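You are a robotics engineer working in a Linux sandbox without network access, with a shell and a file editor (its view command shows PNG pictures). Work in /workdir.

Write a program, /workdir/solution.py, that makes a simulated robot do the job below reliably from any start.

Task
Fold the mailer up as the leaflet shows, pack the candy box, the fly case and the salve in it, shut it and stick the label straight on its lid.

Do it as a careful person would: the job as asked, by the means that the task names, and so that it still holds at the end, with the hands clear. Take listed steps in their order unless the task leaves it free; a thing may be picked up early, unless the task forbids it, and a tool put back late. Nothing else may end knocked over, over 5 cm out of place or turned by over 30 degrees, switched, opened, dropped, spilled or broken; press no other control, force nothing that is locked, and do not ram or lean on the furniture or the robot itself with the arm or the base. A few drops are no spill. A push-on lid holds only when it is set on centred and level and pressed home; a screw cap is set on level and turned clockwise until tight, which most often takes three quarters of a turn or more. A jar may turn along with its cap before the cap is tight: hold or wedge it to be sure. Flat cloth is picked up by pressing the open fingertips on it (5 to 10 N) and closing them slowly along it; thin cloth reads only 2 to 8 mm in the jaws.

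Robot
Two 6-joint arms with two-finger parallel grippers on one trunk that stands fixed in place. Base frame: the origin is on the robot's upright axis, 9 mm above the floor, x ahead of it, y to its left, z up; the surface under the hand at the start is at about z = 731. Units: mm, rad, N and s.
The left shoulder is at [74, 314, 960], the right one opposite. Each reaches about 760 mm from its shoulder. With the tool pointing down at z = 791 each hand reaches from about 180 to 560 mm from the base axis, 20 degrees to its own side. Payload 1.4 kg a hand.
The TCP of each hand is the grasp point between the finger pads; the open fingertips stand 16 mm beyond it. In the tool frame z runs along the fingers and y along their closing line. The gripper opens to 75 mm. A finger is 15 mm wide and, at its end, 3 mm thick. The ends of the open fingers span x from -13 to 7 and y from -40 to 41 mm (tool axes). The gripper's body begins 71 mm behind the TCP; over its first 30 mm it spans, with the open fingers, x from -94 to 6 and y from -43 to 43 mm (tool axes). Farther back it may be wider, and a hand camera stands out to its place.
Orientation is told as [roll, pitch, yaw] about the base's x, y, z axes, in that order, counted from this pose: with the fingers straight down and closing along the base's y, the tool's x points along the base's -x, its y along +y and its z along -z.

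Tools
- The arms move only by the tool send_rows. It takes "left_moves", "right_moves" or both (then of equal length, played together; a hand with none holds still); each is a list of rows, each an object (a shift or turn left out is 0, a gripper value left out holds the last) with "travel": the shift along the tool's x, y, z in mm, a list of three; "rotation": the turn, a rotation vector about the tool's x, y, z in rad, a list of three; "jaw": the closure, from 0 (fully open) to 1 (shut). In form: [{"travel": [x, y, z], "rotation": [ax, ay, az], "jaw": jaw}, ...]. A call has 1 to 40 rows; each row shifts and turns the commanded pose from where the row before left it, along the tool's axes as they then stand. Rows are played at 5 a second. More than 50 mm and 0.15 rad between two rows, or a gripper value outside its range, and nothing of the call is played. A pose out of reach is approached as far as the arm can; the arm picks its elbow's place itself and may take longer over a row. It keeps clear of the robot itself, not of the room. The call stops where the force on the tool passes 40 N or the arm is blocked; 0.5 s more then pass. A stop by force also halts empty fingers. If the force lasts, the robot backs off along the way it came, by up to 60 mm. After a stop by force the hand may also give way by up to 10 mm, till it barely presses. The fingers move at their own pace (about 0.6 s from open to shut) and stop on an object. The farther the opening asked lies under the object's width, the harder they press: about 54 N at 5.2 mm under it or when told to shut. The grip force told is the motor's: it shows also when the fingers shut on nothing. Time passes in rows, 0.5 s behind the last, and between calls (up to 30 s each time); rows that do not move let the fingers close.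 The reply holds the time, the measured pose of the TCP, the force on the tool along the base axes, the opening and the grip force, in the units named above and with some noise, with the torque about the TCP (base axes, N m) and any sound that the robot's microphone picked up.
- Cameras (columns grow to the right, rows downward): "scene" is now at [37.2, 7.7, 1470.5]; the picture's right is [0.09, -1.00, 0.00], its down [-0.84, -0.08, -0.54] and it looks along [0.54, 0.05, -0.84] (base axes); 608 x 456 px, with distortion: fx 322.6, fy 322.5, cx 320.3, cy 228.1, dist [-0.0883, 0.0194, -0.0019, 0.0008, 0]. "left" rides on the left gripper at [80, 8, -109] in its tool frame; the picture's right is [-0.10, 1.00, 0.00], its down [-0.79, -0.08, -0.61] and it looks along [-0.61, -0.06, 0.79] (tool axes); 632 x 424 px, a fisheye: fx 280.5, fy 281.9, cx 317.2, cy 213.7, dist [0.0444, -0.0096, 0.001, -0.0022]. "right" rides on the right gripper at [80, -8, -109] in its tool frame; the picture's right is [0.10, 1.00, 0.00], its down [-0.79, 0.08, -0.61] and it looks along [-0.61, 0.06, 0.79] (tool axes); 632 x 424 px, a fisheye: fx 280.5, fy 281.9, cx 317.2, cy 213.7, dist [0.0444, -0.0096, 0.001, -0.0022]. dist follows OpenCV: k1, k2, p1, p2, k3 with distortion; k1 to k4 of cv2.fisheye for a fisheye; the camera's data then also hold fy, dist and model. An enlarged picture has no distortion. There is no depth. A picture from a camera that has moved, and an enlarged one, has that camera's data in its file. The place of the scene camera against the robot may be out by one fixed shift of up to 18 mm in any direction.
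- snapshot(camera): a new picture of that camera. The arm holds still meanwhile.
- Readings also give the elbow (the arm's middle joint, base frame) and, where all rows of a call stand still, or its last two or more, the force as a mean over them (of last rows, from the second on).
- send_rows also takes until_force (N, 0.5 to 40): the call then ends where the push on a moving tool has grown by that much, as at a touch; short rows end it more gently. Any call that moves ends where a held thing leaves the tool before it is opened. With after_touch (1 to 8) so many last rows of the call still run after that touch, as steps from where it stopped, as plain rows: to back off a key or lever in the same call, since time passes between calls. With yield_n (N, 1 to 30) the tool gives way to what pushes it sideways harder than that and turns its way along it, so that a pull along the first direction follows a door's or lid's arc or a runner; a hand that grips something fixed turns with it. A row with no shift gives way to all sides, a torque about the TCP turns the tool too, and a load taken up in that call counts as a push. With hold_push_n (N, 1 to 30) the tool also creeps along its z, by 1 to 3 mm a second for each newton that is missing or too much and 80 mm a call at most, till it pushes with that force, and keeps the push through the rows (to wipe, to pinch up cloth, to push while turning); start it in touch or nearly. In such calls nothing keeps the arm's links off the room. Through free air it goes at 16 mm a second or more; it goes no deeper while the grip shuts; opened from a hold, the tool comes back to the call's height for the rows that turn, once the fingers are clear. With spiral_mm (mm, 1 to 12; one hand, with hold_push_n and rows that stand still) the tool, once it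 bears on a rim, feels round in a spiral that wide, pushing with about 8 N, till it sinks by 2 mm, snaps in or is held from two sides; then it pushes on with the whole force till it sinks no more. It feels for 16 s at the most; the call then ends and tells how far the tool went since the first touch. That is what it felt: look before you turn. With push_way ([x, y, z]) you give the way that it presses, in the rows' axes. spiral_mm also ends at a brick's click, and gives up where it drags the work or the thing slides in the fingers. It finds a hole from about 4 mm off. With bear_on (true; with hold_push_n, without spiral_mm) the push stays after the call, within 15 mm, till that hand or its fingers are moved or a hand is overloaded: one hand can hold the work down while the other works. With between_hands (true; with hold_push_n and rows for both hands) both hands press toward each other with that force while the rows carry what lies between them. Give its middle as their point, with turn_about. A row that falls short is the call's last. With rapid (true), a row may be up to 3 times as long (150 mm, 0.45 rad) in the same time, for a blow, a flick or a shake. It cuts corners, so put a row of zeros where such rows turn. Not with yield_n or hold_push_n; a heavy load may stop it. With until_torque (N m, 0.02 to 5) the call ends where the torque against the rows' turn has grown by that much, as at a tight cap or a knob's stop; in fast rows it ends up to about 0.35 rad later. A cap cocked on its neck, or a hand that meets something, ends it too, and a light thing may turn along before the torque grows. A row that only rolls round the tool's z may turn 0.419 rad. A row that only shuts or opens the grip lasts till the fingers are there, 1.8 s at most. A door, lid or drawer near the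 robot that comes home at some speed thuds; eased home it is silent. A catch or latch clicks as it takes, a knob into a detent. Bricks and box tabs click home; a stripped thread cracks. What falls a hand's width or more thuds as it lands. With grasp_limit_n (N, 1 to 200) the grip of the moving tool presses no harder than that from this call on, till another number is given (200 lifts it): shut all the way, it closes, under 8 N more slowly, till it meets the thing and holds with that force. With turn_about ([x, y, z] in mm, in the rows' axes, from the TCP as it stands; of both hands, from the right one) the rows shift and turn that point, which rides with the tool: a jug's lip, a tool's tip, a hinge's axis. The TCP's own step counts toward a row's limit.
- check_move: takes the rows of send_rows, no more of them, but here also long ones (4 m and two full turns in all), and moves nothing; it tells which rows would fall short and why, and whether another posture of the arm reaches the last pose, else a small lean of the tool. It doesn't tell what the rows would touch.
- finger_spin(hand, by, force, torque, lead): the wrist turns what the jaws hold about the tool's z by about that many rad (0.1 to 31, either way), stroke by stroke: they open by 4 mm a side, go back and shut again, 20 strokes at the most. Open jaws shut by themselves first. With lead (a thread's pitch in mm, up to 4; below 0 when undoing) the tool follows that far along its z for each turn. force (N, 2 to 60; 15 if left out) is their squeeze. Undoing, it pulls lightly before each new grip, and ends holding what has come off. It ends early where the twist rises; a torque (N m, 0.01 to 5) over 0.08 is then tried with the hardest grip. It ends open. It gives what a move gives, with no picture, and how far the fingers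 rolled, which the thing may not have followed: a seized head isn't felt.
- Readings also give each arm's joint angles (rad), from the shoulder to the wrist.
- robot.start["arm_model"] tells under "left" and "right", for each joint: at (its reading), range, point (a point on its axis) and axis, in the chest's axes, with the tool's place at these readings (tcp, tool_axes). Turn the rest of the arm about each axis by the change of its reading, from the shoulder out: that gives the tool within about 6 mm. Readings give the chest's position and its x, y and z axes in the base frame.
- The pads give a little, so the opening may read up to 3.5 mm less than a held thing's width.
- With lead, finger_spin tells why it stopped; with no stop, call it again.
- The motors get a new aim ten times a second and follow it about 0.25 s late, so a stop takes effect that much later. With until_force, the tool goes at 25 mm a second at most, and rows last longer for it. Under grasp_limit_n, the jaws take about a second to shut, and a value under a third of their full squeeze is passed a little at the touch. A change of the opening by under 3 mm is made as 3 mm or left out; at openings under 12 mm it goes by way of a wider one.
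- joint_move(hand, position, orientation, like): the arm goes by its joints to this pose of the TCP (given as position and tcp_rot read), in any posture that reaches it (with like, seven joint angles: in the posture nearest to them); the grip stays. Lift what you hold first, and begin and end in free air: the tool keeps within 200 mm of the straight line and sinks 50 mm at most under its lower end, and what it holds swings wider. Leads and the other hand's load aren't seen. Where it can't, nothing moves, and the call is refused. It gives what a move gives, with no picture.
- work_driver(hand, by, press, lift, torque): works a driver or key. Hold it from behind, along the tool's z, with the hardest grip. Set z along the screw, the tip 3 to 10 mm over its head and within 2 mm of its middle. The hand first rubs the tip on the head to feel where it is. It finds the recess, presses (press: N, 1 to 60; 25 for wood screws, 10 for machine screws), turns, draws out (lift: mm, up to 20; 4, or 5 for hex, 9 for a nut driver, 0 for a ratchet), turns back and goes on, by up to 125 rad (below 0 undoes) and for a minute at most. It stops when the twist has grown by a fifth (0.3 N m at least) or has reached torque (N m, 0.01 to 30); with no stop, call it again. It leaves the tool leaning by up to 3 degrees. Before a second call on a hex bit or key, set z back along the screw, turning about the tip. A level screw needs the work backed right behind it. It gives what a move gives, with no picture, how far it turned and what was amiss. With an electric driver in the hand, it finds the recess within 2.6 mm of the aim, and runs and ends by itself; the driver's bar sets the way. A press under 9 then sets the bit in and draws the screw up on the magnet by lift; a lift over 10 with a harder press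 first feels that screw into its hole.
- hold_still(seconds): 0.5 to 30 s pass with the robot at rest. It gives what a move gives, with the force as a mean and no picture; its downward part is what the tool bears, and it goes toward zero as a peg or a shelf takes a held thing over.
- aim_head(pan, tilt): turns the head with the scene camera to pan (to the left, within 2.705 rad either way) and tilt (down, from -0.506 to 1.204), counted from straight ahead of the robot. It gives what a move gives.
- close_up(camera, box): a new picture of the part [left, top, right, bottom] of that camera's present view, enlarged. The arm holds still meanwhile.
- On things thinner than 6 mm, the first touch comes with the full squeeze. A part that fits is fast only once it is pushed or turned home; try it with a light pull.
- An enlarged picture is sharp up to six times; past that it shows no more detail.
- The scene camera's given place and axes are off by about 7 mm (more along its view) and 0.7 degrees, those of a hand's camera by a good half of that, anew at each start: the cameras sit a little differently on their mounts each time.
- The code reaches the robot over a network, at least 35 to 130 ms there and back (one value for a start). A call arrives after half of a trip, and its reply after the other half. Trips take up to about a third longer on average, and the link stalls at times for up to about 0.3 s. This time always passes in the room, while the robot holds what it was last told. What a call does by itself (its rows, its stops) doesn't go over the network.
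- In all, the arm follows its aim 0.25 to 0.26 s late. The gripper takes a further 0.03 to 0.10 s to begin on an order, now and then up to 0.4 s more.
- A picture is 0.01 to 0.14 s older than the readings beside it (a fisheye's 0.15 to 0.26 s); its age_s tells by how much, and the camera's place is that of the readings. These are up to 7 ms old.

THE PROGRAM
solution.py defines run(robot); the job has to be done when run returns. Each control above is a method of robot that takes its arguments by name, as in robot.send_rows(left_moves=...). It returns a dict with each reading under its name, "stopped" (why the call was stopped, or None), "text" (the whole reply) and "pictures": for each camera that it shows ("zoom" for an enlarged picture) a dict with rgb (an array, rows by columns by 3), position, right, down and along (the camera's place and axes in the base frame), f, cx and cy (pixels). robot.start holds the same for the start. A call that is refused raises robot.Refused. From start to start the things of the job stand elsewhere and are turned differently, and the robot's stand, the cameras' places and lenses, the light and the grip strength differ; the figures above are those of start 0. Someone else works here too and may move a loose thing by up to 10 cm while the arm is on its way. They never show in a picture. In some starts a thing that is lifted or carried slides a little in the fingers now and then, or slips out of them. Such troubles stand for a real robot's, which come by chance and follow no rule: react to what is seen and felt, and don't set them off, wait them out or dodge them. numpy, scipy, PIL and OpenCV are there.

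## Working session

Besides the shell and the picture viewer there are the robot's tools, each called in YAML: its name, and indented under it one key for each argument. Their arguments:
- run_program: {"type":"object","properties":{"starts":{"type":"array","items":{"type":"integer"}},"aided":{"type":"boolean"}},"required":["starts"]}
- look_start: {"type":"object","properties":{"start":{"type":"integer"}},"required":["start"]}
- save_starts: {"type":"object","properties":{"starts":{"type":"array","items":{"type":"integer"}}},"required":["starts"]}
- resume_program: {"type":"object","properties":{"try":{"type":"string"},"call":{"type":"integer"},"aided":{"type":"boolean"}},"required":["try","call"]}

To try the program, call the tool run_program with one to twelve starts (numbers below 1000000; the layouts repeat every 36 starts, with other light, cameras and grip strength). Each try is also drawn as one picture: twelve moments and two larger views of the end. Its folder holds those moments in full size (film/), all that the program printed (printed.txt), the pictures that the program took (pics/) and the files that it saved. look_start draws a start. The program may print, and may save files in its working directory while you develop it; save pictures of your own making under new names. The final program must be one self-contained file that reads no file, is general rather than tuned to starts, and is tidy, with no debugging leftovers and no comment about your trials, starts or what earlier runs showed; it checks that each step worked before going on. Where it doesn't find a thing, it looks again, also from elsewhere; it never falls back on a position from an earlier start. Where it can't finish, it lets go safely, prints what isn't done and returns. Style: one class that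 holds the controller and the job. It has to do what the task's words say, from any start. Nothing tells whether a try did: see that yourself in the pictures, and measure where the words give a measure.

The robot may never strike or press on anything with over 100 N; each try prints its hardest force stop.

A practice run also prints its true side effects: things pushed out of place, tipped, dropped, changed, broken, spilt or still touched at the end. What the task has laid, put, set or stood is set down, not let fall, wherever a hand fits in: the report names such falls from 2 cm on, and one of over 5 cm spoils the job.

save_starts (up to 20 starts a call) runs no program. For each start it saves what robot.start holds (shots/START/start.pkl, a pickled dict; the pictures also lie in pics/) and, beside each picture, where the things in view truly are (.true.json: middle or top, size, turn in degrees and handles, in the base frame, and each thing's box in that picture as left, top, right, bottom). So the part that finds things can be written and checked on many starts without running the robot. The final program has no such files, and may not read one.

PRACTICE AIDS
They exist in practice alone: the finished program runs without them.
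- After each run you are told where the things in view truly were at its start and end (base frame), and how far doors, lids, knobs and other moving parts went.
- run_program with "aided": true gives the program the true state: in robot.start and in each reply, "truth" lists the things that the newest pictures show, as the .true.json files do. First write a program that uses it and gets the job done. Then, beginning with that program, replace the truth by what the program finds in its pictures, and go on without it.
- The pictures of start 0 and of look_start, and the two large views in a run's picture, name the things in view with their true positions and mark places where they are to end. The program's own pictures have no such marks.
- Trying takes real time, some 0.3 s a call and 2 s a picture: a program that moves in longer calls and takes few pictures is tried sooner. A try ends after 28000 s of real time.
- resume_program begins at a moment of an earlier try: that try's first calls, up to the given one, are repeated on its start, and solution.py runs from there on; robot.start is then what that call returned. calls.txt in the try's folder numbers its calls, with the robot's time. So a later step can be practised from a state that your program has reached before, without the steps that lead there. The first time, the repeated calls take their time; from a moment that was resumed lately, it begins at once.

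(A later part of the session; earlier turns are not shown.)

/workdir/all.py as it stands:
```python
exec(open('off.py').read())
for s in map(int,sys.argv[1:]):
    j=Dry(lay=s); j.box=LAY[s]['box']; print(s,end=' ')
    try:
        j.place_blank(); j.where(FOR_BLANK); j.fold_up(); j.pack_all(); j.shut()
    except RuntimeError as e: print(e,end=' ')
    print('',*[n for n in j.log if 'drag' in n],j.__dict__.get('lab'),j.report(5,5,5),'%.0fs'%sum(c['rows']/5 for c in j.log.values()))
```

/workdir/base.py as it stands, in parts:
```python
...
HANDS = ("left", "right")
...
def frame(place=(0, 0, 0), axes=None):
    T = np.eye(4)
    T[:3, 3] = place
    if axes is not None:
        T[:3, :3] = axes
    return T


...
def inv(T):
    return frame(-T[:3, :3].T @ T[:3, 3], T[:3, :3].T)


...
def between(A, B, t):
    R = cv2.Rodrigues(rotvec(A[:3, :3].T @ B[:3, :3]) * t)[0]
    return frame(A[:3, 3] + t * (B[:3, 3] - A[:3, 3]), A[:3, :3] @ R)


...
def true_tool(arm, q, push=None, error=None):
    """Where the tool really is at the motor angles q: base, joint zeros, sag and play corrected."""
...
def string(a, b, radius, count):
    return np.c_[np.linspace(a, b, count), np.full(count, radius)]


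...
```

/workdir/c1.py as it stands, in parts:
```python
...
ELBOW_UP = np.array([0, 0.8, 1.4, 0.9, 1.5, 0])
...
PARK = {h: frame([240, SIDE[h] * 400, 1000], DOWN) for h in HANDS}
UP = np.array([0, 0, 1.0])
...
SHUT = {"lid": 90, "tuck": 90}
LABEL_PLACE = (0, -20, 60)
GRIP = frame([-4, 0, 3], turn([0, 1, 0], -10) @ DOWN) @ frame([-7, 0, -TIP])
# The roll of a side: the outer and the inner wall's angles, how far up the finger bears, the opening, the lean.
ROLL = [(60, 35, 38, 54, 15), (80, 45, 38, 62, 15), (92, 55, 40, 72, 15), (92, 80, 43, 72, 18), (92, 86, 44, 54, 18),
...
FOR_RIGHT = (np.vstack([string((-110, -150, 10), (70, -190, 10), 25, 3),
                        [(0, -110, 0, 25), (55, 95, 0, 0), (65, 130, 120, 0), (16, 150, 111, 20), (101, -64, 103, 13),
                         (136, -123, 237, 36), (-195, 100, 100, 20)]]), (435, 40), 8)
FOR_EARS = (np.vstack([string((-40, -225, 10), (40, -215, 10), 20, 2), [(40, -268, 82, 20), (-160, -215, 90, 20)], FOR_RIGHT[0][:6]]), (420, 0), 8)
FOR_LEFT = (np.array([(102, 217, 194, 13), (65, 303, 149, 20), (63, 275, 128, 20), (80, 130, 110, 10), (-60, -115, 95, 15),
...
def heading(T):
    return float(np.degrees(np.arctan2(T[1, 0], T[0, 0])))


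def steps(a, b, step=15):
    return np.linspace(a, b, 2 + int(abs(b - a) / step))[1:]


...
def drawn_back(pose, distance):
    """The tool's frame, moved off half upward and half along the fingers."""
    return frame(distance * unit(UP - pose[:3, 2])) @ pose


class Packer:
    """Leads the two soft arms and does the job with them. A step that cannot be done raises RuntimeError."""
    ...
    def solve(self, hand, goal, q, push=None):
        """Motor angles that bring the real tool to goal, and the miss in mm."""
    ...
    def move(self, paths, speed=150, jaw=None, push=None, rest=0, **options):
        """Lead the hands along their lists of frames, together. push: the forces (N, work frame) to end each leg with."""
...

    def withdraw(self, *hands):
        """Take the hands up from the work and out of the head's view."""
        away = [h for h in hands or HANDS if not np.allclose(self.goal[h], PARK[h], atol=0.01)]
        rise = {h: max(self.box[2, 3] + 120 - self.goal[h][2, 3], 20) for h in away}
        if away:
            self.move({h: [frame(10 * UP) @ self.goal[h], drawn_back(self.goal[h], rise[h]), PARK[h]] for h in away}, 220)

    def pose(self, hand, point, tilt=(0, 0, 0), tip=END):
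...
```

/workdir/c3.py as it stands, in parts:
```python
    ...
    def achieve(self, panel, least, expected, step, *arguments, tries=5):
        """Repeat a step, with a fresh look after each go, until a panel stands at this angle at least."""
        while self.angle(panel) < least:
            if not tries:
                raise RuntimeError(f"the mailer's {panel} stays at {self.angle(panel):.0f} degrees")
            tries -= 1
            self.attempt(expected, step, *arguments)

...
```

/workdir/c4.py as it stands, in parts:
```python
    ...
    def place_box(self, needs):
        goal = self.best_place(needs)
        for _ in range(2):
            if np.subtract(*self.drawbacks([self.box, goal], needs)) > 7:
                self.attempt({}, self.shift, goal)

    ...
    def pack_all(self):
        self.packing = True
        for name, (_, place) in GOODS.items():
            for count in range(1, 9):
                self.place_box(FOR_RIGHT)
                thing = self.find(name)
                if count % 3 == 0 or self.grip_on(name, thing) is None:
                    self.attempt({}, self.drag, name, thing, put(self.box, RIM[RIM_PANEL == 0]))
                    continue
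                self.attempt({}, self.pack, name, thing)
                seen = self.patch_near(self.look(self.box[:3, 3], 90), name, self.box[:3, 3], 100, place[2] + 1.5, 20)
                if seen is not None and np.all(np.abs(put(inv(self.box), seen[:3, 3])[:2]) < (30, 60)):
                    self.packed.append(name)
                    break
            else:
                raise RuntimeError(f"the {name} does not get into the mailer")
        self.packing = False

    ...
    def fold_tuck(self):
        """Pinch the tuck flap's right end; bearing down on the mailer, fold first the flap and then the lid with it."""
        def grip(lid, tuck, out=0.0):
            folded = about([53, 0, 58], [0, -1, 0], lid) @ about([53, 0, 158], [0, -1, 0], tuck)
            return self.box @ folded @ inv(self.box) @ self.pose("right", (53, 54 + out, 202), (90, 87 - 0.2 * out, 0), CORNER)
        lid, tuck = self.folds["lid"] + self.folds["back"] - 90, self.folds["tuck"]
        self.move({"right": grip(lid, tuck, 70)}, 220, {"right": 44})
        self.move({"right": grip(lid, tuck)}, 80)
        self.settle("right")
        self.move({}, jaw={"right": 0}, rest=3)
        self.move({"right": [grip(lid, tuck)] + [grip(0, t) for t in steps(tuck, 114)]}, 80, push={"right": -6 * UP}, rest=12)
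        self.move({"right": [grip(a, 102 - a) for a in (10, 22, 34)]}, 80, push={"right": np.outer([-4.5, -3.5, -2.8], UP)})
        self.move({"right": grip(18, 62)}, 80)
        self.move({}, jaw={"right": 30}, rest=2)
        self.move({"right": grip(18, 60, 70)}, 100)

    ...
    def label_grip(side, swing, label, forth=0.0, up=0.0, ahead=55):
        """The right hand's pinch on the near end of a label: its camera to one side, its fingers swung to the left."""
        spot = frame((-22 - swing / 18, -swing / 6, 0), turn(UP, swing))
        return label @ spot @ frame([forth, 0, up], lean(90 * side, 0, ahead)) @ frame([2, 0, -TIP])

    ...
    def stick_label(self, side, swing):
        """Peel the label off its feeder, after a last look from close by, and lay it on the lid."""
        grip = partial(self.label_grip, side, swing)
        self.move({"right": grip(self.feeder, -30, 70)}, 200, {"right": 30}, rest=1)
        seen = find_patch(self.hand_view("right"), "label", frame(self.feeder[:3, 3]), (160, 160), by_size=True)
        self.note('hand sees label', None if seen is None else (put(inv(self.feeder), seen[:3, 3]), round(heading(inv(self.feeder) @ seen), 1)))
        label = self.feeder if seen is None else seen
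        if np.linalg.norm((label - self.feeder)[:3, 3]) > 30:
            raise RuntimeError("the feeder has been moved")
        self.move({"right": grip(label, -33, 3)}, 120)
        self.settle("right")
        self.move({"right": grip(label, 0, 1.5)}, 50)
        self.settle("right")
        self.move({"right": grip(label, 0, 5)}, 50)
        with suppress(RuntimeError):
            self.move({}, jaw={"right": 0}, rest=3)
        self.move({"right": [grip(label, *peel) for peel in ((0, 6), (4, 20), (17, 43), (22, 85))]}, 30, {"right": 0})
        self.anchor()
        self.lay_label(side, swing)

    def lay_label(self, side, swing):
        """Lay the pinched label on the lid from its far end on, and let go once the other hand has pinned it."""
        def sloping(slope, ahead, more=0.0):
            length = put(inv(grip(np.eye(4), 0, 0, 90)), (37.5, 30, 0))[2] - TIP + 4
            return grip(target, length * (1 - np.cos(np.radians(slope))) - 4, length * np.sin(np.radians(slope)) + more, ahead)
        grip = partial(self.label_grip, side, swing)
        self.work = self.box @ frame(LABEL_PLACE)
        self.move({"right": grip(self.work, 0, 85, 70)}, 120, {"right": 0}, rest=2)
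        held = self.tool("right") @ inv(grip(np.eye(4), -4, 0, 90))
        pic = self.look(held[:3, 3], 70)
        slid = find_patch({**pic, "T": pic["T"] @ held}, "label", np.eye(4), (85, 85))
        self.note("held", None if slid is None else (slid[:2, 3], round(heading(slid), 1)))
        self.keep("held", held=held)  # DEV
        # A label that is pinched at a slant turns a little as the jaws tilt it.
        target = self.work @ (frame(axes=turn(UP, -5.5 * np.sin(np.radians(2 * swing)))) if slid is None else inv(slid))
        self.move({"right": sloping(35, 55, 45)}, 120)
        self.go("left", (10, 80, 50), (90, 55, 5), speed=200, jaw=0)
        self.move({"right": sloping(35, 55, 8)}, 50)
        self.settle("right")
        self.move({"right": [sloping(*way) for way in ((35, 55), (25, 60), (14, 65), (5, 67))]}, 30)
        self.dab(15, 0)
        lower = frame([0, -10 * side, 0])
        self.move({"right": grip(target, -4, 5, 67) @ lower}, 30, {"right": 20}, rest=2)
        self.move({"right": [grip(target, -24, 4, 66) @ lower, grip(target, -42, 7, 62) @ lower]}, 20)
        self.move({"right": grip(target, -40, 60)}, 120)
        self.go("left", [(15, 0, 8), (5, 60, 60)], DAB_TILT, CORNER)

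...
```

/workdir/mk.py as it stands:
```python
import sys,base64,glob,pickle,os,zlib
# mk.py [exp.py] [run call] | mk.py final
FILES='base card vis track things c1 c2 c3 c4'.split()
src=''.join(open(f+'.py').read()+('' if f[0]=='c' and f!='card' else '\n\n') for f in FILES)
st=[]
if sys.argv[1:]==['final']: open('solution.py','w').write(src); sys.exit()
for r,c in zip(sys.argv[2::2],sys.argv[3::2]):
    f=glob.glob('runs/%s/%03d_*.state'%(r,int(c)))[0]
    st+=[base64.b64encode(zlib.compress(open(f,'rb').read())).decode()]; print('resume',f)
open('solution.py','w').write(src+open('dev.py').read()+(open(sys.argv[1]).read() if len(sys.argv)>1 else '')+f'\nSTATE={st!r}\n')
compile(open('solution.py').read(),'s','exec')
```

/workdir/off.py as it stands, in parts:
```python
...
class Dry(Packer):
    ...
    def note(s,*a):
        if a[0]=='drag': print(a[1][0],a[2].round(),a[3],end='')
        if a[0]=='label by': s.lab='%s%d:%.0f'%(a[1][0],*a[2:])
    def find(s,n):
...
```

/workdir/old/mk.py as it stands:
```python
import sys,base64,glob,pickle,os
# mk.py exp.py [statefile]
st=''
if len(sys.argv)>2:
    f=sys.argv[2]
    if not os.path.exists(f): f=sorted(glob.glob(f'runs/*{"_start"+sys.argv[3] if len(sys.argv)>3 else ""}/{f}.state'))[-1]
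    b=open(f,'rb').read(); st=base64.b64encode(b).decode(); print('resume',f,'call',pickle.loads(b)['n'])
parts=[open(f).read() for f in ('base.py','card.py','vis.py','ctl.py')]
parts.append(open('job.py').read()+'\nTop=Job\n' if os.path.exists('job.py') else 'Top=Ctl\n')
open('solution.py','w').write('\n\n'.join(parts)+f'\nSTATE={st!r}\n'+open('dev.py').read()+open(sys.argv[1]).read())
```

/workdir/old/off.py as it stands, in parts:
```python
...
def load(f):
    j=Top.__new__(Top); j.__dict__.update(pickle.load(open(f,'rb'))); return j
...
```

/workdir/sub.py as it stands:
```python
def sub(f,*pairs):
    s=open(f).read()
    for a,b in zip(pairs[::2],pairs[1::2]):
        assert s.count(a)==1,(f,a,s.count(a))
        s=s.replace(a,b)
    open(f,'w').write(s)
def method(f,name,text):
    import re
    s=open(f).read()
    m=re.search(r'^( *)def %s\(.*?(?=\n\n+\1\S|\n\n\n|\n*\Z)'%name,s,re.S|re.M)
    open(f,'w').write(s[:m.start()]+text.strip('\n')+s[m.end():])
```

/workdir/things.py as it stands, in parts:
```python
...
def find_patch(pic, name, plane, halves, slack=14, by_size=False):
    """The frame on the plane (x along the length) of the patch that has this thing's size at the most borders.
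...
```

View /workdir/runs/093_start38/film.png

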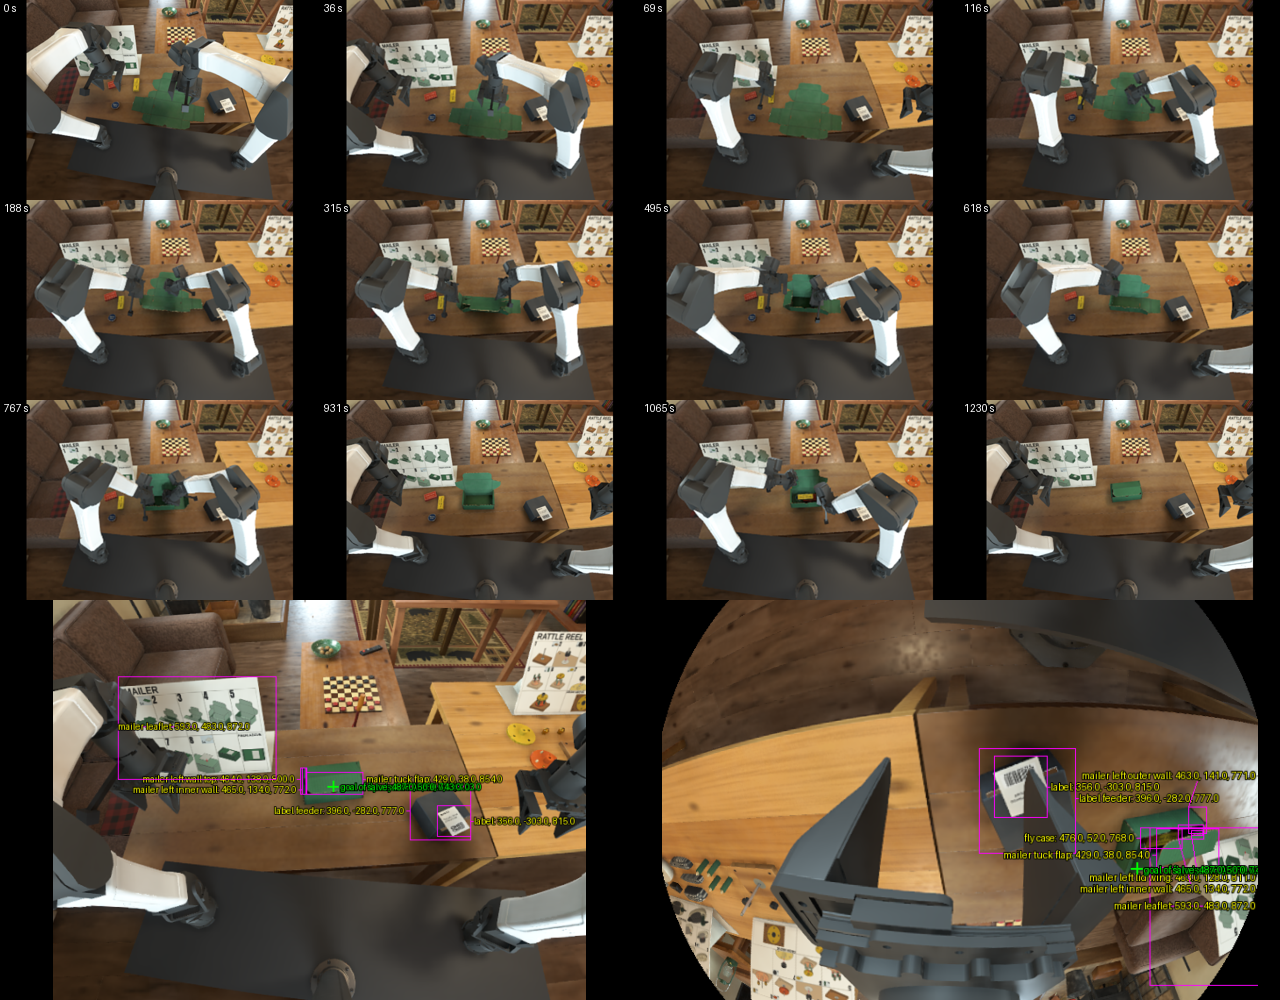

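```bash
cd /workdir && cat > /tmp/p.py <<'EOF'
from sub import *
sub('c1.py','''FOR_EARS = ''','''FOR_TUCK = (np.vstack([string((-115, -244, 112), (-175, -247, 130), 45, 2), FOR_RIGHT[0][3:]]), (435, 40), 8)
FOR_EARS = ''')
sub('c4.py','''                self.place_box(FOR_RIGHT)
                self.achieve("tuck"''','''                self.place_box(FOR_TUCK)
                self.achieve("tuck"''',
'''        self.move({"right": [grip(lid, tuck)] + [grip(0, t) for t in steps(tuck, 114)]}, 80, push={"right": -6 * UP}, rest=12)
        self.move({"right": [grip(a, 102 - a) for a in (10, 22, 34)]}, 80, push={"right": np.outer([-4.5, -3.5, -2.8], UP)})
''','''        with suppress(RuntimeError):
            self.move({"right": [grip(lid, tuck)] + [grip(0, t) for t in steps(tuck, 114)]}, 80, push={"right": -6 * UP}, rest=12)
            self.move({"right": [grip(a, 102 - a) for a in (10, 22, 34)]}, 80, push={"right": np.outer([-4.5, -3.5, -2.8], UP)})
''','-22 - swing / 18','-22 - swing / 11',
'''grip(label, -33, 3)}''','''grip(label, -33, 3 + swing / 25)}''',
'''grip(label, 0, 1.5)}''','''grip(label, 0, 1.5 + swing / 25)}''',
'''inv(grip(np.eye(4), -4, 0, 90))''','''inv(grip(np.eye(4), 0, 0, 90 + LABEL_DROOP))''')
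sub('c1.py','LABEL_PLACE = (0, -20, 60)\n','LABEL_PLACE = (0, -20, 60)\nLABEL_DROOP = 5\n')
EOF
PYTHONPATH=. python3 /tmp/p.py; cat > /tmp/h.py <<'EOF'
import os; os.chdir('/workdir')
exec(open('off.py').read().split('class Rb')[0])
from PIL import Image
for s,side,swing,fin in ((29,1,0,(9,-22.3,.8)),(35,1,0,(8.4,-21,-.1)),(40,1,0,(8.6,-22.5,.8)),(39,1,0,(6.3,-20,-.1)),(41,1,0,(8.7,-19,.3)),(43,1,0,(7.5,-22.6,-.7)),(44,1,0,(7.6,-21,.5)),(23,-1,0,(-1.2,-20,-.2)),(56,-1,30,(6,-21,-1)),(54,-1,60,(3,-18,2.9)),(48,-1,75,(3,-13,2.7))):
    f=glob.glob(f'runs/093_start{s}/v_*_held.png')[0]; d=pickle.load(open(f[:-3]+'pkl','rb')); pic=d['pic']; pic['rgb']=np.array(Image.open(f))
    g=partial(Packer.label_grip,side,swing,np.eye(4)); held=d['held']@g(-4,0,90)@inv(g(0,0,95))
    a,b=[find_patch({**pic,'T':pic['T']@H},'label',np.eye(4),(85,85)) for H in (d['held'],held)]
    v=lambda T:np.r_[T[:2,3],heading(T)]
    print(s,side,swing,v(a),v(b),'-> would end',fin+v(a)-v(b))
EOF
python3 /tmp/h.py; (python3 all.py $(seq 0 17) > o1.txt 2>&1 &  python3 all.py $(seq 18 35) > o2.txt 2>&1; wait); cat o1.txt o2.txt | sed -E 's/^([0-9]+) .*(\([^()]*\)\([^()]*\)) /\1 \2 /; s/pack[csf]:o-?[0-9]+ //g; s/None//; s/drag[csf] //g'
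```

```text
29 1 0 [-6.5 -2.9 -1.5] [ 0.  -2.6 -0.8] -> would end [  2.4 -22.6   0.1]
35 1 0 [-8.2 -0.8  0. ] [-1.2 -0.8  0. ] -> would end [  1.4 -21.   -0.1]
40 1 0 [-6.8 -3.2 -1.4] [ 0.1 -2.9 -0.7] -> would end [  1.6 -22.8   0.1]
39 1 0 [-6.2  0.2  0. ] [2.5 0.2 0. ] -> would end [ -2.5 -20.   -0.1]
41 1 0 [-2.5  1.2  0. ] [5.9 1.6 0.8] -> would end [  0.3 -19.4  -0.5]
43 1 0 [-8.   1.5  0. ] [3.2 1.2 0. ] -> would end [ -3.7 -22.3  -0.7]
44 1 0 [-3.5 -2.3 -1.1] [ 4.2 -2.3 -0.7] -> would end [ -0.  -21.    0.1]
23 -1 0 [ -4.5 -14.5   0. ] [  3.2 -15.2   0. ] -> would end [ -8.9 -19.2  -0.2]
56 -1 30 [-4.9 -1.2  2.8] [2.6 1.7 3.4] -> would end [ -1.6 -23.9  -1.6]
54 -1 60 [-4.9 -4.1  5. ] [0.2 0.6 5.2] -> would end [ -2.  -22.6   2.7]
48 -1 75 [  8.3  -8.  -17.5] [ 10.8  -3.3 -17.7] -> would end [  0.5 -17.7   3. ]
0 (436,40,8|1)(436,72,8|6)  fold_tuck:o-5 991s
1 (428,32,8|3)(428,48,8|2)  crease_wall-:o-22 nudge_wallsl:o-4 fold_wingl:o4 fold_tuck:o-6 971s
2 (436,40,8|1)(420,80,2|9)  crease_wall-:m5 fold_tuck:m5,o-27 995s
3 (428,48,8|2)(428,48,8|2)  crease_wall-:o-2 nudge_wallsl:o-6 fold_wingl:o2 fold_tuck:o-10 961s
4 (428,64,8|4)(428,64,8|4)  fold_tuck:o-10 970s
5 (436,40,8|1)(436,40,8|1)  fold_tuck:o-2 1054s
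6 (468,0,8|12)(468,0,8|12)  fold_tuck:m12 999s
7 (420,32,8|5)(420,32,8|5)  lift_back:m17 bend_back:m12 fold_tuck:o-11 971s
8 (428,64,8|4)(428,64,8|10)  nudge_wallsl:o-3 fold_tuck:o-7 990s
9 (420,48,8|5)(420,48,8|5)  fold_tuck:o-14 955s
10 (412,88,8|8)(412,88,8|8)  crease_wall-:m9 nudge_wallsl:o-3 fold_wingl:o1 fold_tuck:o-20 973s
11 (468,0,8|12)(468,0,8|12)  fold_tuck:m12 966s
12 (436,40,8|1)(436,40,8|1)  slide:o2 fold_tuck:o-2 1039s
13 (420,32,8|5)(420,32,8|5)  lift_back:m9 fold_tuck:o-13 966s
14 (412,72,8|7)(412,72,8|7)  fold_tuck:o-18 970s
15 (444,32,-0|8)(444,32,-0|8)  fold_tuck:m5,o-20 951s
16 (436,40,8|1)(436,40,8|1)  fold_tuck:o-4 1010s
17 (436,40,8|1)(436,40,8|1)  fold_tuck:o-3 988s
18 (436,40,8|1)(436,40,8|1)  packc:m170,o-64 packs:m135,o-36 packf:m152,o-60 fold_wingl:m144,o-39 fold_wingr:m167,o-53 fold_tuck:o-3 shut_lid:m200,o-26 1040s
19 (436,40,8|1)(436,40,8|1)  fold_tuck:o-3 977s
20 (428,64,8|4)(420,120,2|13)  slide:o4 crease_wall-:o4 fold_earl1:o4 nudge_wallsl:o-9 fold_tuck:m6,o-23 shut_lid:m8 1065s
21 (444,40,8|3)(444,40,8|3)  fold_tuck:o2 980s
22 (428,16,6|8)(420,72,8|6)  crease_wall-:o-4 crease_wall1:o-11 nudge_wallsl:o-1 fold_tuck:o-11 1042s
23 (436,48,8|2)(436,48,8|2)  fold_tuck:o-2 976s
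24 (436,40,8|1)(436,40,8|1)  crease_wall-:m7 fold_tuck:o-2 1046s
25 (420,56,8|5)(420,56,8|5)  fold_tuck:o-15 972s
26 (428,136,14|16)(420,72,8|6)  crease_wall1:o1 drags:o4 fold_tuck:o-16 shut_lid:o-26 1012s
27 (436,40,8|1)(436,40,8|1)  fold_tuck:o-2 1028s
28 (428,72,8|5)(420,88,2|10)  crease_wall-:o-16 crease_wall1:o3 fold_tuck:m6,o-28 1040s
29 (436,32,-0|8)(436,32,-0|8)  fold_tuck:m6,o-27 951s
30 (412,72,8|7)(412,72,8|7)  fold_tuck:o-16 982s
31 (436,40,8|1)(436,40,8|1)  fold_tuck:o-3 986s
32 (428,64,8|5)(428,64,8|4)  fold_tuck:o-7 1016s
33 (420,104,8|9)(436,40,8|1)  raise_innerl:o-14 crease_wall1:o1 lift_back:o-2 fold_earl1:o4 nudge_wallsl:o-15 fold_tuck:o-4 shut_lid:o-21 1006s
34 (420,40,2|8)(420,40,2|8)  lift_back:m11 bend_back:m6 fold_tuck:m6,o-32 992s
35 (436,40,8|1)(436,40,8|1)  fold_tuck:o-1 972s
```

```bash
cd /workdir && cat > /tmp/p.py <<'EOF'
from sub import *
sub('c1.py','LABEL_PLACE = (0, -20, 60)','LABEL_PLACE = (1.5, -20, 60)',
'''    def withdraw(self, *hands):
        """Take the hands up from the work and out of the head's view."""
        away = [h for h in hands or HANDS if not np.allclose(self.goal[h], PARK[h], atol=0.01)]
        rise = {h: max(self.box[2, 3] + 120 - self.goal[h][2, 3], 20) for h in away}
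        if away:
            self.move({h: [frame(10 * UP) @ self.goal[h], drawn_back(self.goal[h], rise[h]), PARK[h]] for h in away}, 220)
''','''    def way_home(self, hand):
        """Frames that lead up from the work to the parking place: straight, or by the joints where the wrist would jam."""
        clear = drawn_back(self.goal[hand], max(self.box[2, 3] + 120 - self.goal[hand][2, 3], 20))
        way = [between(clear, PARK[hand], t) for t in steps(0, 1, 0.11)]
        first = q = self.solve(hand, clear, self.q[hand])[0]
        for pose in way:
            q, miss = self.solve(hand, pose, q)
            if miss > 15:
                home = self.solve(hand, PARK[hand], ELBOW_UP)[0]
                way = [true_tool(self.arm[hand], first + t * (home - first)) for t in steps(0, 1, 0.11)]
                self.note('home by joints', hand, first)
                break
        return [frame(10 * UP) @ self.goal[hand], clear, *way]

    def withdraw(self, *hands):
        """Take the hands off the work and out of the head's view."""
        away = [h for h in hands or HANDS if not np.allclose(self.goal[h], PARK[h], atol=0.01)]
        if away:
            self.move({h: self.way_home(h) for h in away}, 220)
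''')
sub('off.py',"        if a[0]=='label by'","        if a[0]=='home by joints': print('<J',list(s.log)[-1],a[1][0],a[2].round(1).tolist(),end='>')\n        if a[0]=='label by'")
EOF
PYTHONPATH=. python3 /tmp/p.py; (python3 all.py $(seq 0 17) > o1.txt 2>&1 &  python3 all.py $(seq 18 35) > o2.txt 2>&1; wait); grep -h "<J\|^18 " o1.txt o2.txt | sed -E 's/\([^()]*\)//g' | cut -c1-400
```

```text
18 c [462. 242.] [40  0]<J packc l [0.2, 1.1, 1.5, 1.5, 0.0, 2.1]> dragc None packc:m170,o-64 packs:o-49 packf:o-34 fold_tuck:o-3 1082s
```

```bash
cd /workdir && python3 mk.py
```

```text
(no output)
```

run_program:
  starts: [38,84,92,64,58,42,47,49,51,60,62,36]
  aided: true

```text
start 38: the program ran to its end; ended at 1414 s after 835 calls; force stops 1, the hardest at 40 N; side effects: none; picture: runs/094_start38/film.png
truly, at the start (base frame, mm): mailer middle [307.0, 38.0, 741.0], turned -93.0 degrees; candy box middle [430.0, 409.0, 748.0], turned -62.0 degrees; mailer inside top [311.0, 38.0, 743.0], turned -93.0 degrees; fly case middle [444.0, 262.0, 748.0], turned -171.0 degrees; salve middle [282.0, 352.0, 748.0], turned -90.0 degrees; label middle [338.0, -286.0, 815.0], turned -66.0 degrees; mailer right front ear middle [223.0, -70.0, 741.0], turned to -0.0 degrees (shut 90.0, open 0.0); mailer right outer wall middle [302.0, -84.0, 741.0], turned to -0.0 degrees (shut 90.0, open 0.0); mailer front wall middle [227.0, 42.0, 741.0], turned to 0.0 degrees (shut 90.0, open 0.0); mailer right wall top middle [301.0, -116.0, 741.0], turned to -0.0 degrees (shut 90.0, open 0.0); mailer right back ear middle [381.0, -78.0, 741.0], turned to 0.0 degrees (shut 90.0, open 0.0); mailer right inner wall middle [299.0, -148.0, 741.0], turned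 to -0.0 degrees (shut 90.0, open 0.0); mailer left inner wall middle [316.0, 224.0, 741.0], turned to -0.0 degrees (shut 90.0, open 0.0); mailer back wall middle [388.0, 35.0, 741.0], turned to -0.0 degrees (shut 90.0, open 0.0); mailer left wall top middle [314.0, 193.0, 741.0], turned to -0.0 degrees (shut 90.0, open 0.0); mailer left outer wall middle [313.0, 161.0, 741.0], turned to -0.0 degrees (shut 90.0, open 0.0)
truly, at the end (base frame, mm): mailer middle [418.0, 87.0, 741.0], turned -92.0 degrees; candy box middle [428.0, 64.0, 751.0], turned -92.0 degrees; mailer inside top [422.0, 86.0, 743.0], turned -92.0 degrees; fly case middle [425.0, 86.0, 768.0], turned 89.0 degrees; salve middle [429.0, 132.0, 751.0], turned -136.0 degrees; label middle [416.0, 64.0, 799.0], turned -93.0 degrees; label feeder middle [380.0, -267.0, 777.0], turned -66.0 degrees; mailer left wall top middle [421.0, 177.0, 800.0], turned to 83.2 degrees (shut 90.0, open 0.0); mailer left front ear middle [392.0, 177.0, 769.0], turned to 89.4 degrees (shut 90.0, open 0.0); mailer left outer wall middle [421.0, 180.0, 771.0], turned to 89.6 degrees (shut 90.0, open 0.0); mailer left inner wall middle [421.0, 173.0, 772.0], turned to 96.0 degrees (shut 90.0, open 0.0); mailer left lid wing middle [422.0, 166.0, 776.0], turned to 95.5 degrees (shut 90.0, open 0.0); mailer leaflet middle [593.0, 483.0, 872.0], turned -82.0 degrees; mailer front wall middle [367.0, 88.0, 770.0], turned to 89.3 degrees (shut 90.0, open 0.0); mailer tuck flap middle [370.0, 88.0, 769.0], turned to 88.0 degrees (shut 90.0, open 0.0); mailer lid middle [419.0, 87.0, 797.0], turned to 91.5 degrees (shut 90.0, open 0.0)
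truly, parts that move: mailer right front ear turns from 90 (shut) to 0 (open) degrees: -0 at the start, -27.9 to 163.8 on the way, 89.4 at the end; mailer right outer wall turns from 90 (shut) to 0 (open) degrees: -0 at the start, -0 to 90.6 on the way, 89.5 at the end; mailer front wall turns from 90 (shut) to 0 (open) degrees: 0 at the start, 0 to 146.9 on the way, 89.3 at the end; mailer right wall top turns from 90 (shut) to 0 (open) degrees: -0 at the start, -0 to 93.6 on the way, 88.4 at the end; mailer right back ear turns from 90 (shut) to 0 (open) degrees: 0 at the start, -35.8 to 167.7 on the way, 89.5 at the end; mailer right inner wall turns from 90 (shut) to 0 (open) degrees: -0 at the start, -0.2 to 125.3 on the way, 90.8 at the end; mailer left inner wall turns from 90 (shut) to 0 (open) degrees: -0 at the start, -0 to 130 on the way, 96 at the end; mailer back wall turns from 90 (shut) to 0 (open) degrees: -0 at the start, -0 to 150.1 on the way, 91.2 at the end

start 84: the program ran to its end; ended at 1421 s after 804 calls; force stops 0; side effects: none; picture: runs/094_start84/film.png
truly, at the start (base frame, mm): mailer middle [359.0, -144.0, 750.0], turned 32.0 degrees; candy box middle [579.0, 344.0, 757.0], turned 101.0 degrees; mailer inside top [356.0, -140.0, 752.0], turned 32.0 degrees; fly case middle [452.0, 378.0, 757.0], turned 75.0 degrees; salve middle [391.0, 224.0, 757.0], turned 124.0 degrees; label middle [237.0, -380.0, 824.0], turned -90.0 degrees; mailer left back ear middle [221.0, -137.0, 750.0], turned to 0.0 degrees (shut 90.0, open 0.0); mailer back wall middle [316.0, -75.0, 750.0], turned to -0.0 degrees (shut 90.0, open 0.0); mailer left lid wing middle [186.0, -63.0, 750.0], turned to 0.0 degrees (shut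 90.0, open 0.0); mailer right lid wing middle [361.0, 47.0, 750.0], turned to 0.0 degrees (shut 90.0, open 0.0); mailer tuck flap middle [234.0, 55.0, 750.0], turned to -0.0 degrees (shut 90.0, open 0.0); mailer lid middle [274.0, -9.0, 750.0], turned to -0.0 degrees (shut 90.0, open 0.0); mailer left outer wall middle [255.0, -209.0, 750.0], turned to -0.0 degrees (shut 90.0, open 0.0); mailer left wall top middle [228.0, -226.0, 750.0], turned to -0.0 degrees (shut 90.0, open 0.0); mailer left inner wall middle [201.0, -243.0, 750.0], turned to -0.0 degrees (shut 90.0, open 0.0); mailer left front ear middle [306.0, -270.0, 750.0], turned to -0.0 degrees (shut 90.0, open 0.0)
truly, at the end (base frame, mm): mailer middle [447.0, 40.0, 750.0], turned -90.0 degrees; candy box middle [460.0, 19.0, 760.0], turned 90.0 degrees; fly case middle [451.0, 47.0, 777.0], turned 90.0 degrees; label middle [450.0, 16.0, 808.0], turned -86.0 degrees; label feeder middle [282.0, -380.0, 786.0], turned -90.0 degrees; mailer left wall top middle [447.0, 131.0, 809.0], turned to 84.0 degrees (shut 90.0, open 0.0); mailer left front ear middle [418.0, 131.0, 778.0], turned to 89.4 degrees (shut 90.0, open 0.0); mailer left outer wall middle [447.0, 134.0, 780.0], turned to 89.5 degrees (shut 90.0, open 0.0); mailer left inner wall middle [447.0, 127.0, 781.0], turned to 95.3 degrees (shut 90.0, open 0.0); mailer left lid wing middle [448.0, 121.0, 785.0], turned to 94.7 degrees (shut 90.0, open 0.0); mailer right wall top middle [447.0, -50.0, 809.0], turned to 87.3 degrees (shut 90.0, open 0.0); mailer right front ear middle [417.0, -50.0, 778.0], turned to 89.4 degrees (shut 90.0, open 0.0); mailer front wall middle [395.0, 41.0, 779.0], turned to 89.3 degrees (shut 90.0, open 0.0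); mailer tuck flap middle [398.0, 41.0, 778.0], turned to 88.1 degrees (shut 90.0, open 0.0)
truly, parts that move: mailer left back ear turns from 90 (shut) to 0 (open) degrees: 0 at the start, -16.3 to 156.9 on the way, 89.5 at the end; mailer back wall turns from 90 (shut) to 0 (open) degrees: -0 at the start, -0.1 to 150.4 on the way, 91.2 at the end; mailer left lid wing turns from 90 (shut) to 0 (open) degrees: 0 at the start, -0.8 to 161.3 on the way, 94.7 at the end; mailer right lid wing turns from 90 (shut) to 0 (open) degrees: 0 at the start, -13.4 to 160.2 on the way, 94.2 at the end; mailer tuck flap turns from 90 (shut) to 0 (open) degrees: -0 at the start, -0.1 to 119.4 on the way, 88.1 at the end; mailer lid turns from 90 (shut) to 0 (open) degrees: -0 at the start, -4.4 to 91.5 on the way, 91.5 at the end; mailer left outer wall turns from 90 (shut) to 0 (open) degrees: -0 at the start, -0 to 90.5 on the way, 89.5 at the end; mailer left wall top turns from 90 (shut) to 0 (open) degrees: -0 at the start, -0 to 94.8 on the way, 84 at the end

start 92: the program ran to its end; ended at 1520 s after 849 calls; force stops 0; side effects: none; picture: runs/094_start92/film.png
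truly, at the start (base frame, mm): mailer middle [445.0, 122.0, 742.0], turned 171.0 degrees; candy box middle [382.0, 320.0, 749.0], turned 157.0 degrees; mailer inside top [444.0, 118.0, 744.0], turned 171.0 degrees; fly case middle [289.0, 389.0, 749.0], turned -84.0 degrees; salve middle [212.0, 439.0, 749.0], turned -88.0 degrees; label middle [371.0, -239.0, 816.0], turned -77.0 degrees; label feeder middle [416.0, -229.0, 778.0], turned -77.0 degrees; mailer right front ear middle [345.0, 217.0, 742.0], turned to -0.0 degrees (shut 90.0, open 0.0); mailer leaflet middle [544.0, 514.0, 874.0], turned -83.0 degrees; mailer front wall middle [457.0, 202.0, 742.0], turned to 0.0 degrees (shut 90.0, open 0.0); mailer right wall top middle [291.0, 146.0, 742.0], turned to -0.0 degrees (shut 90.0, open 0.0); mailer right inner wall middle [260.0, 150.0, 742.0], turned to -0.0 degrees (shut 90.0, open 0.0); mailer right outer wall middle [323.0, 141.0, 742.0], turned to -0.0 degrees (shut 90.0, open 0.0); mailer tuck flap middle [409.0, -110.0, 742.0], turned to -0.0 degrees (shut 90.0, open 0.0); mailer left front ear middle [568.0, 183.0, 742.0], turned to -0.0 degrees (shut 90.0, open 0.0); mailer right back ear middle [322.0, 61.0, 742.0], turned to 0.0 degrees (shut 90.0, open 0.0)
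truly, at the end (base frame, mm): mailer middle [411.0, 118.0, 742.0], turned -92.0 degrees; mailer inside top [415.0, 118.0, 744.0], turned -92.0 degrees; fly case middle [414.0, 117.0, 769.0], turned -91.0 degrees; label middle [414.0, 97.0, 800.0], turned -91.0 degrees; mailer left wall top middle [415.0, 208.0, 801.0], turned to 80.6 degrees (shut 90.0, open 0.0); mailer left front ear middle [386.0, 209.0, 770.0], turned to 89.4 degrees (shut 90.0, open 0.0); label feeder middle [416.0, -229.0, 778.0], turned -77.0 degrees; mailer left outer wall middle [415.0, 211.0, 772.0], turned to 89.6 degrees (shut 90.0, open 0.0); mailer left inner wall middle [415.0, 204.0, 773.0], turned to 98.6 degrees (shut 90.0, open 0.0); mailer left lid wing middle [416.0, 197.0, 777.0], turned to 96.3 degrees (shut 90.0, open 0.0); mailer leaflet middle [543.0, 516.0, 874.0], turned -83.0 degrees; mailer front wall middle [359.0, 120.0, 771.0], turned to 89.3 degrees (shut 90.0, open 0.0); mailer tuck flap middle [362.0, 120.0, 770.0], turned to 88.1 degrees (shut 90.0, open 0.0); mailer lid middle [412.0, 118.0, 798.0], turned to 91.5 degrees (shut 90.0, open 0.0); mailer back wall middle [462.0, 116.0, 772.0], turned to 91.2 degrees (shut 90.0, open 0.0)
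truly, parts that move: mailer right front ear turns from 90 (shut) to 0 (open) degrees: -0 at the start, -27.9 to 163.6 on the way, 89.4 at the end; mailer front wall turns from 90 (shut) to 0 (open) degrees: 0 at the start, 0 to 147 on the way, 89.3 at the end; mailer right wall top turns from 90 (shut) to 0 (open) degrees: -0 at the start, -0 to 94.8 on the way, 88 at the end; mailer right inner wall turns from 90 (shut) to 0 (open) degrees: -0 at the start, -0 to 129.2 on the way, 91.3 at the end; mailer right outer wall turns from 90 (shut) to 0 (open) degrees: -0 at the start, -0 to 90.5 on the way, 89.5 at the end; mailer tuck flap turns from 90 (shut) to 0 (open) degrees: -0 at the start, -0 to 110.5 on the way, 88.1 at the end; mailer left front ear turns from 90 (shut) to 0 (open) degrees: -0 at the start, -27.9 to 155.3 on the way, 89.4 at the end; mailer right back ear turns from 90 (shut) to 0 (open) degrees: 0 at the start, -39.1 to 158.4 on the way, 89.5 at the end

start 64: the program ran to its end; ended at 1614 s after 989 calls; force stops 0; side effects: none; picture: runs/094_start64/film.png
truly, at the start (base frame, mm): mailer middle [503.0, 26.0, 740.0], turned 27.0 degrees; candy box middle [338.0, 345.0, 747.0], turned -98.0 degrees; mailer inside top [501.0, 30.0, 741.0], turned 27.0 degrees; fly case middle [410.0, 492.0, 747.0], turned 44.0 degrees; salve middle [227.0, 288.0, 747.0], turned -144.0 degrees; label middle [398.0, -206.0, 814.0], turned -120.0 degrees; mailer tuck flap middle [396.0, 235.0, 740.0], turned to -0.0 degrees (shut 90.0, open 0.0); label feeder middle [438.0, -229.0, 776.0], turned -120.0 degrees; mailer left lid wing middle [338.0, 121.0, 740.0], turned to 0.0 degrees (shut 90.0, open 0.0); mailer lid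 middle [430.0, 168.0, 740.0], turned to -0.0 degrees (shut 90.0, open 0.0); mailer right lid wing middle [522.0, 215.0, 740.0], turned to 0.0 degrees (shut 90.0, open 0.0); mailer left back ear middle [367.0, 45.0, 740.0], turned to 0.0 degrees (shut 90.0, open 0.0); mailer back wall middle [466.0, 98.0, 740.0], turned to -0.0 degrees (shut 90.0, open 0.0); mailer left front ear middle [438.0, -96.0, 740.0], turned to -0.0 degrees (shut 90.0, open 0.0); mailer right back ear middle [567.0, 147.0, 740.0], turned to 0.0 degrees (shut 90.0, open 0.0); mailer left inner wall middle [337.0, -59.0, 740.0], turned to -0.0 degrees (shut 90.0, open 0.0)
truly, at the end (base frame, mm): mailer middle [405.0, 77.0, 740.0], turned -96.0 degrees; fly case middle [412.0, 73.0, 767.0], turned -95.0 degrees; label middle [405.0, 52.0, 798.0], turned -96.0 degrees; mailer left wall top middle [414.0, 166.0, 799.0], turned to 78.9 degrees (shut 90.0, open 0.0); label feeder middle [438.0, -229.0, 776.0], turned -120.0 degrees; mailer left front ear middle [385.0, 169.0, 768.0], turned to 89.5 degrees (shut 90.0, open 0.0); mailer left outer wall middle [415.0, 170.0, 769.0], turned to 89.6 degrees (shut 90.0, open 0.0); mailer left inner wall middle [414.0, 163.0, 771.0], turned to 100.3 degrees (shut 90.0, open 0.0); mailer left lid wing middle [414.0, 156.0, 775.0], turned to 97.4 degrees (shut 90.0, open 0.0); mailer leaflet middle [593.0, 488.0, 871.0], turned -89.0 degrees; mailer front wall middle [354.0, 82.0, 769.0], turned to 89.3 degrees (shut 90.0, open 0.0); mailer tuck flap middle [357.0, 82.0, 768.0], turned to 88.0 degrees (shut 90.0, open 0.0); mailer lid middle [406.0, 77.0, 796.0], turned to 91.5 degrees (shut 90.0, open 0.0)
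truly, parts that move: mailer tuck flap turns from 90 (shut) to 0 (open) degrees: -0 at the start, -0.2 to 111 on the way, 88 at the end; mailer left lid wing turns from 90 (shut) to 0 (open) degrees: 0 at the start, -1.5 to 166.3 on the way, 97.4 at the end; mailer lid turns from 90 (shut) to 0 (open) degrees: -0 at the start, -4.5 to 91.5 on the way, 91.5 at the end; mailer right lid wing turns from 90 (shut) to 0 (open) degrees: 0 at the start, -14.2 to 164.5 on the way, 96.7 at the end; mailer left back ear turns from 90 (shut) to 0 (open) degrees: 0 at the start, -17.1 to 166.1 on the way, 89.5 at the end; mailer back wall turns from 90 (shut) to 0 (open) degrees: -0 at the start, -0.1 to 150.3 on the way, 91.2 at the end; mailer left front ear turns from 90 (shut) to 0 (open) degrees: -0 at the start, -28.3 to 155.7 on the way, 89.5 at the end; mailer right back ear turns from 90 (shut) to 0 (open) degrees: 0 at the start, -36.3 to 154.8 on the way, 89.5 at the end

start 58: the program ran to its end; ended at 248 s after 191 calls; force stops 1, the hardest at 42 N; side effects: none; picture: runs/094_start58/film.png
truly, at the start (base frame, mm): mailer middle [411.0, 75.0, 739.0], turned 114.0 degrees; candy box middle [479.0, 310.0, 746.0], turned 88.0 degrees; mailer inside top [408.0, 73.0, 740.0], turned 114.0 degrees; fly case middle [453.0, 425.0, 746.0], turned -22.0 degrees; salve middle [304.0, 334.0, 746.0], turned 101.0 degrees; label middle [275.0, -318.0, 812.0], turned -79.0 degrees; label feeder middle [319.0, -309.0, 775.0], turned -79.0 degrees; mailer right inner wall middle [337.0, 245.0, 739.0], turned to -0.0 degrees (shut 90.0, open 0.0); mailer right wall top middle [349.0, 217.0, 739.0], turned to -0.0 degrees (shut 90.0, open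 0.0); mailer right outer wall middle [362.0, 187.0, 739.0], turned to -0.0 degrees (shut 90.0, open 0.0); mailer right front ear middle [439.0, 209.0, 739.0], turned to -0.0 degrees (shut 90.0, open 0.0); mailer right back ear middle [294.0, 146.0, 739.0], turned to 0.0 degrees (shut 90.0, open 0.0); mailer right lid wing middle [224.0, 105.0, 739.0], turned to 0.0 degrees (shut 90.0, open 0.0); mailer leaflet middle [623.0, 395.0, 870.0], turned -92.0 degrees; mailer front wall middle [485.0, 107.0, 739.0], turned to 0.0 degrees (shut 90.0, open 0.0); mailer left lid wing middle [306.0, -84.0, 739.0], turned to 0.0 degrees (shut 90.0, open 0.0)
truly, at the end (base frame, mm): mailer middle [297.0, 67.0, 739.0], turned -164.0 degrees; candy box middle [479.0, 310.0, 746.0], turned 88.0 degrees; mailer inside top [298.0, 64.0, 740.0], turned -164.0 degrees; fly case middle [453.0, 425.0, 746.0], turned -22.0 degrees; salve middle [304.0, 334.0, 746.0], turned 101.0 degrees; label middle [275.0, -318.0, 812.0], turned -79.0 degrees; label feeder middle [319.0, -309.0, 775.0], turned -79.0 degrees; mailer front wall middle [275.0, 145.0, 739.0], turned to -0.0 degrees (shut 90.0, open 0.0); mailer left front ear middle [384.0, 174.0, 739.0], turned to -0.0 degrees (shut 90.0, open 0.0); mailer tuck flap middle [361.0, -158.0, 739.0], turned to 0.0 degrees (shut 90.0, open 0.0); mailer right lid wing middle [242.0, -114.0, 739.0], turned to 0.0 degrees (shut 90.0, open 0.0); mailer right front ear middle [168.0, 113.0, 739.0], turned to 0.1 degrees (shut 90.0, open 0.0); mailer leaflet middle [623.0, 395.0, 870.0], turned -92.0 degrees; mailer lid middle [341.0, -86.0, 739.0], turned to 0.0 degrees (shut 90.0, open 0.0); mailer left outer wall middle [415.0, 101.0, 739.0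], turned to -0.0 degrees (shut 90.0, open 0.0); mailer left wall top middle [446.0, 110.0, 739.0], turned to 0.0 degrees (shut 90.0, open 0.0)
truly, parts that move: mailer right inner wall turns from 90 (shut) to 0 (open) degrees: -0 at the start, -0 to -0 on the way, 0 at the end; mailer right wall top turns from 90 (shut) to 0 (open) degrees: -0 at the start, -0 to 0.3 on the way, 0.3 at the end; mailer right outer wall turns from 90 (shut) to 0 (open) degrees: -0 at the start, -0 to -0 on the way, -0 at the end; mailer right front ear turns from 90 (shut) to 0 (open) degrees: -0 at the start, -0 to 0.1 on the way, 0.1 at the end; mailer right back ear turns from 90 (shut) to 0 (open) degrees: 0 at the start, 0 to 0 on the way, 0 at the end; mailer right lid wing turns from 90 (shut) to 0 (open) degrees: 0 at the start, 0 to 0 on the way, 0 at the end; mailer front wall turns from 90 (shut) to 0 (open) degrees: 0 at the start, 0 to 0 on the way, -0 at the end; mailer left lid wing turns from 90 (shut) to 0 (open) degrees: 0 at the start, 0 to 0 on the way, 0 at the end

start 42: the program ran to its end; ended at 1373 s after 787 calls; force stops 0; side effects: none; picture: runs/094_start42/film.png
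truly, at the start (base frame, mm): mailer middle [468.0, -123.0, 748.0], turned -98.0 degrees; candy box middle [623.0, 237.0, 755.0], turned -91.0 degrees; mailer inside top [472.0, -123.0, 750.0], turned -98.0 degrees; fly case middle [500.0, 245.0, 755.0], turned -75.0 degrees; salve middle [618.0, 113.0, 755.0], turned 170.0 degrees; label middle [567.0, -363.0, 822.0], turned -132.0 degrees; mailer right inner wall middle [441.0, -307.0, 748.0], turned to -0.0 degrees (shut 90.0, open 0.0); mailer right wall top middle [446.0, -276.0, 748.0], turned to -0.0 degrees (shut 90.0, open 0.0); mailer right front ear middle [374.0, -223.0, 748.0], turned to -0.0 degrees (shut 90.0, open 0.0); mailer right outer wall middle [451.0, -244.0, 748.0], turned to -0.0 degrees (shut 90.0, open 0.0); label feeder middle [600.0, -394.0, 784.0], turned -132.0 degrees; mailer right back ear middle [530.0, -245.0, 748.0], turned to 0.0 degrees (shut 90.0, open 0.0); mailer front wall middle [389.0, -111.0, 748.0], turned to 0.0 degrees (shut 90.0, open 0.0)
truly, at the end (base frame, mm): mailer middle [467.0, 24.0, 748.0], turned -93.0 degrees; candy box middle [476.0, -2.0, 758.0], turned -94.0 degrees; fly case middle [469.0, 27.0, 775.0], turned -91.0 degrees; label middle [466.0, 1.0, 806.0], turned -94.0 degrees; mailer left front ear middle [443.0, 116.0, 776.0], turned to 89.4 degrees (shut 90.0, open 0.0); mailer left wall top middle [472.0, 114.0, 807.0], turned to 84.4 degrees (shut 90.0, open 0.0); mailer left outer wall middle [472.0, 118.0, 778.0], turned to 89.5 degrees (shut 90.0, open 0.0); label feeder middle [600.0, -394.0, 784.0], turned -132.0 degrees; mailer left inner wall middle [472.0, 111.0, 779.0], turned to 94.9 degrees (shut 90.0, open 0.0); mailer left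 lid wing middle [473.0, 105.0, 783.0], turned to 93.5 degrees (shut 90.0, open 0.0)
truly, parts that move: mailer right inner wall turns from 90 (shut) to 0 (open) degrees: -0 at the start, -0 to 127.5 on the way, 91.8 at the end; mailer right wall top turns from 90 (shut) to 0 (open) degrees: -0 at the start, -0 to 93.7 on the way, 87.4 at the end; mailer right front ear turns from 90 (shut) to 0 (open) degrees: -0 at the start, -39.1 to 165.2 on the way, 89.4 at the end; mailer right outer wall turns from 90 (shut) to 0 (open) degrees: -0 at the start, -0 to 90.5 on the way, 89.5 at the end; mailer right back ear turns from 90 (shut) to 0 (open) degrees: 0 at the start, -35.7 to 150.1 on the way, 89.5 at the end; mailer front wall turns from 90 (shut) to 0 (open) degrees: 0 at the start, 0 to 149.6 on the way, 89.3 at the end; mailer left front ear turns from 90 (shut) to 0 (open) degrees: -0 at the start, -39.1 to 154.7 on the way, 89.4 at the end; mailer left outer wall turns from 90 (shut) to 0 (open) degrees: -0 at the start, -0 to 90.5 on the way, 89.5 at the end

start 47: the program ran to its end; ended at 1332 s after 769 calls; force stops 1, the hardest at 40 N; side effects: none; picture: runs/094_start47/film.png
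truly, at the start (base frame, mm): mailer middle [480.0, -120.0, 735.0], turned -83.0 degrees; candy box middle [409.0, 145.0, 742.0], turned -107.0 degrees; mailer inside top [484.0, -120.0, 736.0], turned -83.0 degrees; fly case middle [465.0, 305.0, 742.0], turned 105.0 degrees; salve middle [382.0, 256.0, 742.0], turned 66.0 degrees; label middle [627.0, -377.0, 809.0], turned -49.0 degrees; mailer left inner wall middle [456.0, 64.0, 735.0], turned to -0.0 degrees (shut 90.0, open 0.0); mailer left wall top middle [460.0, 33.0, 735.0], turned to -0.0 degrees (shut 90.0, open 0.0); mailer left outer wall middle [464.0, 1.0, 735.0], turned to -0.0 degrees (shut 90.0, open 0.0); mailer left front ear middle [387.0, -19.0, 735.0], turned to -0.0 degrees (shut 90.0, open 0.0); mailer left back ear middle [544.0, 1.0, 735.0], turned to 0.0 degrees (shut 90.0, open 0.0); mailer leaflet middle [699.0, 281.0, 866.0], turned -80.0 degrees; mailer left lid wing middle [625.0, 2.0, 735.0], turned to 0.0 degrees (shut 90.0, open 0.0); mailer right front ear middle [416.0, -242.0, 735.0], turned to -0.0 degrees (shut 90.0, open 0.0); mailer front wall middle [400.0, -131.0, 735.0], turned to -0.0 degrees (shut 90.0, open 0.0); mailer right inner wall middle [504.0, -305.0, 735.0], turned to 0.0 degrees (shut 90.0, open 0.0)
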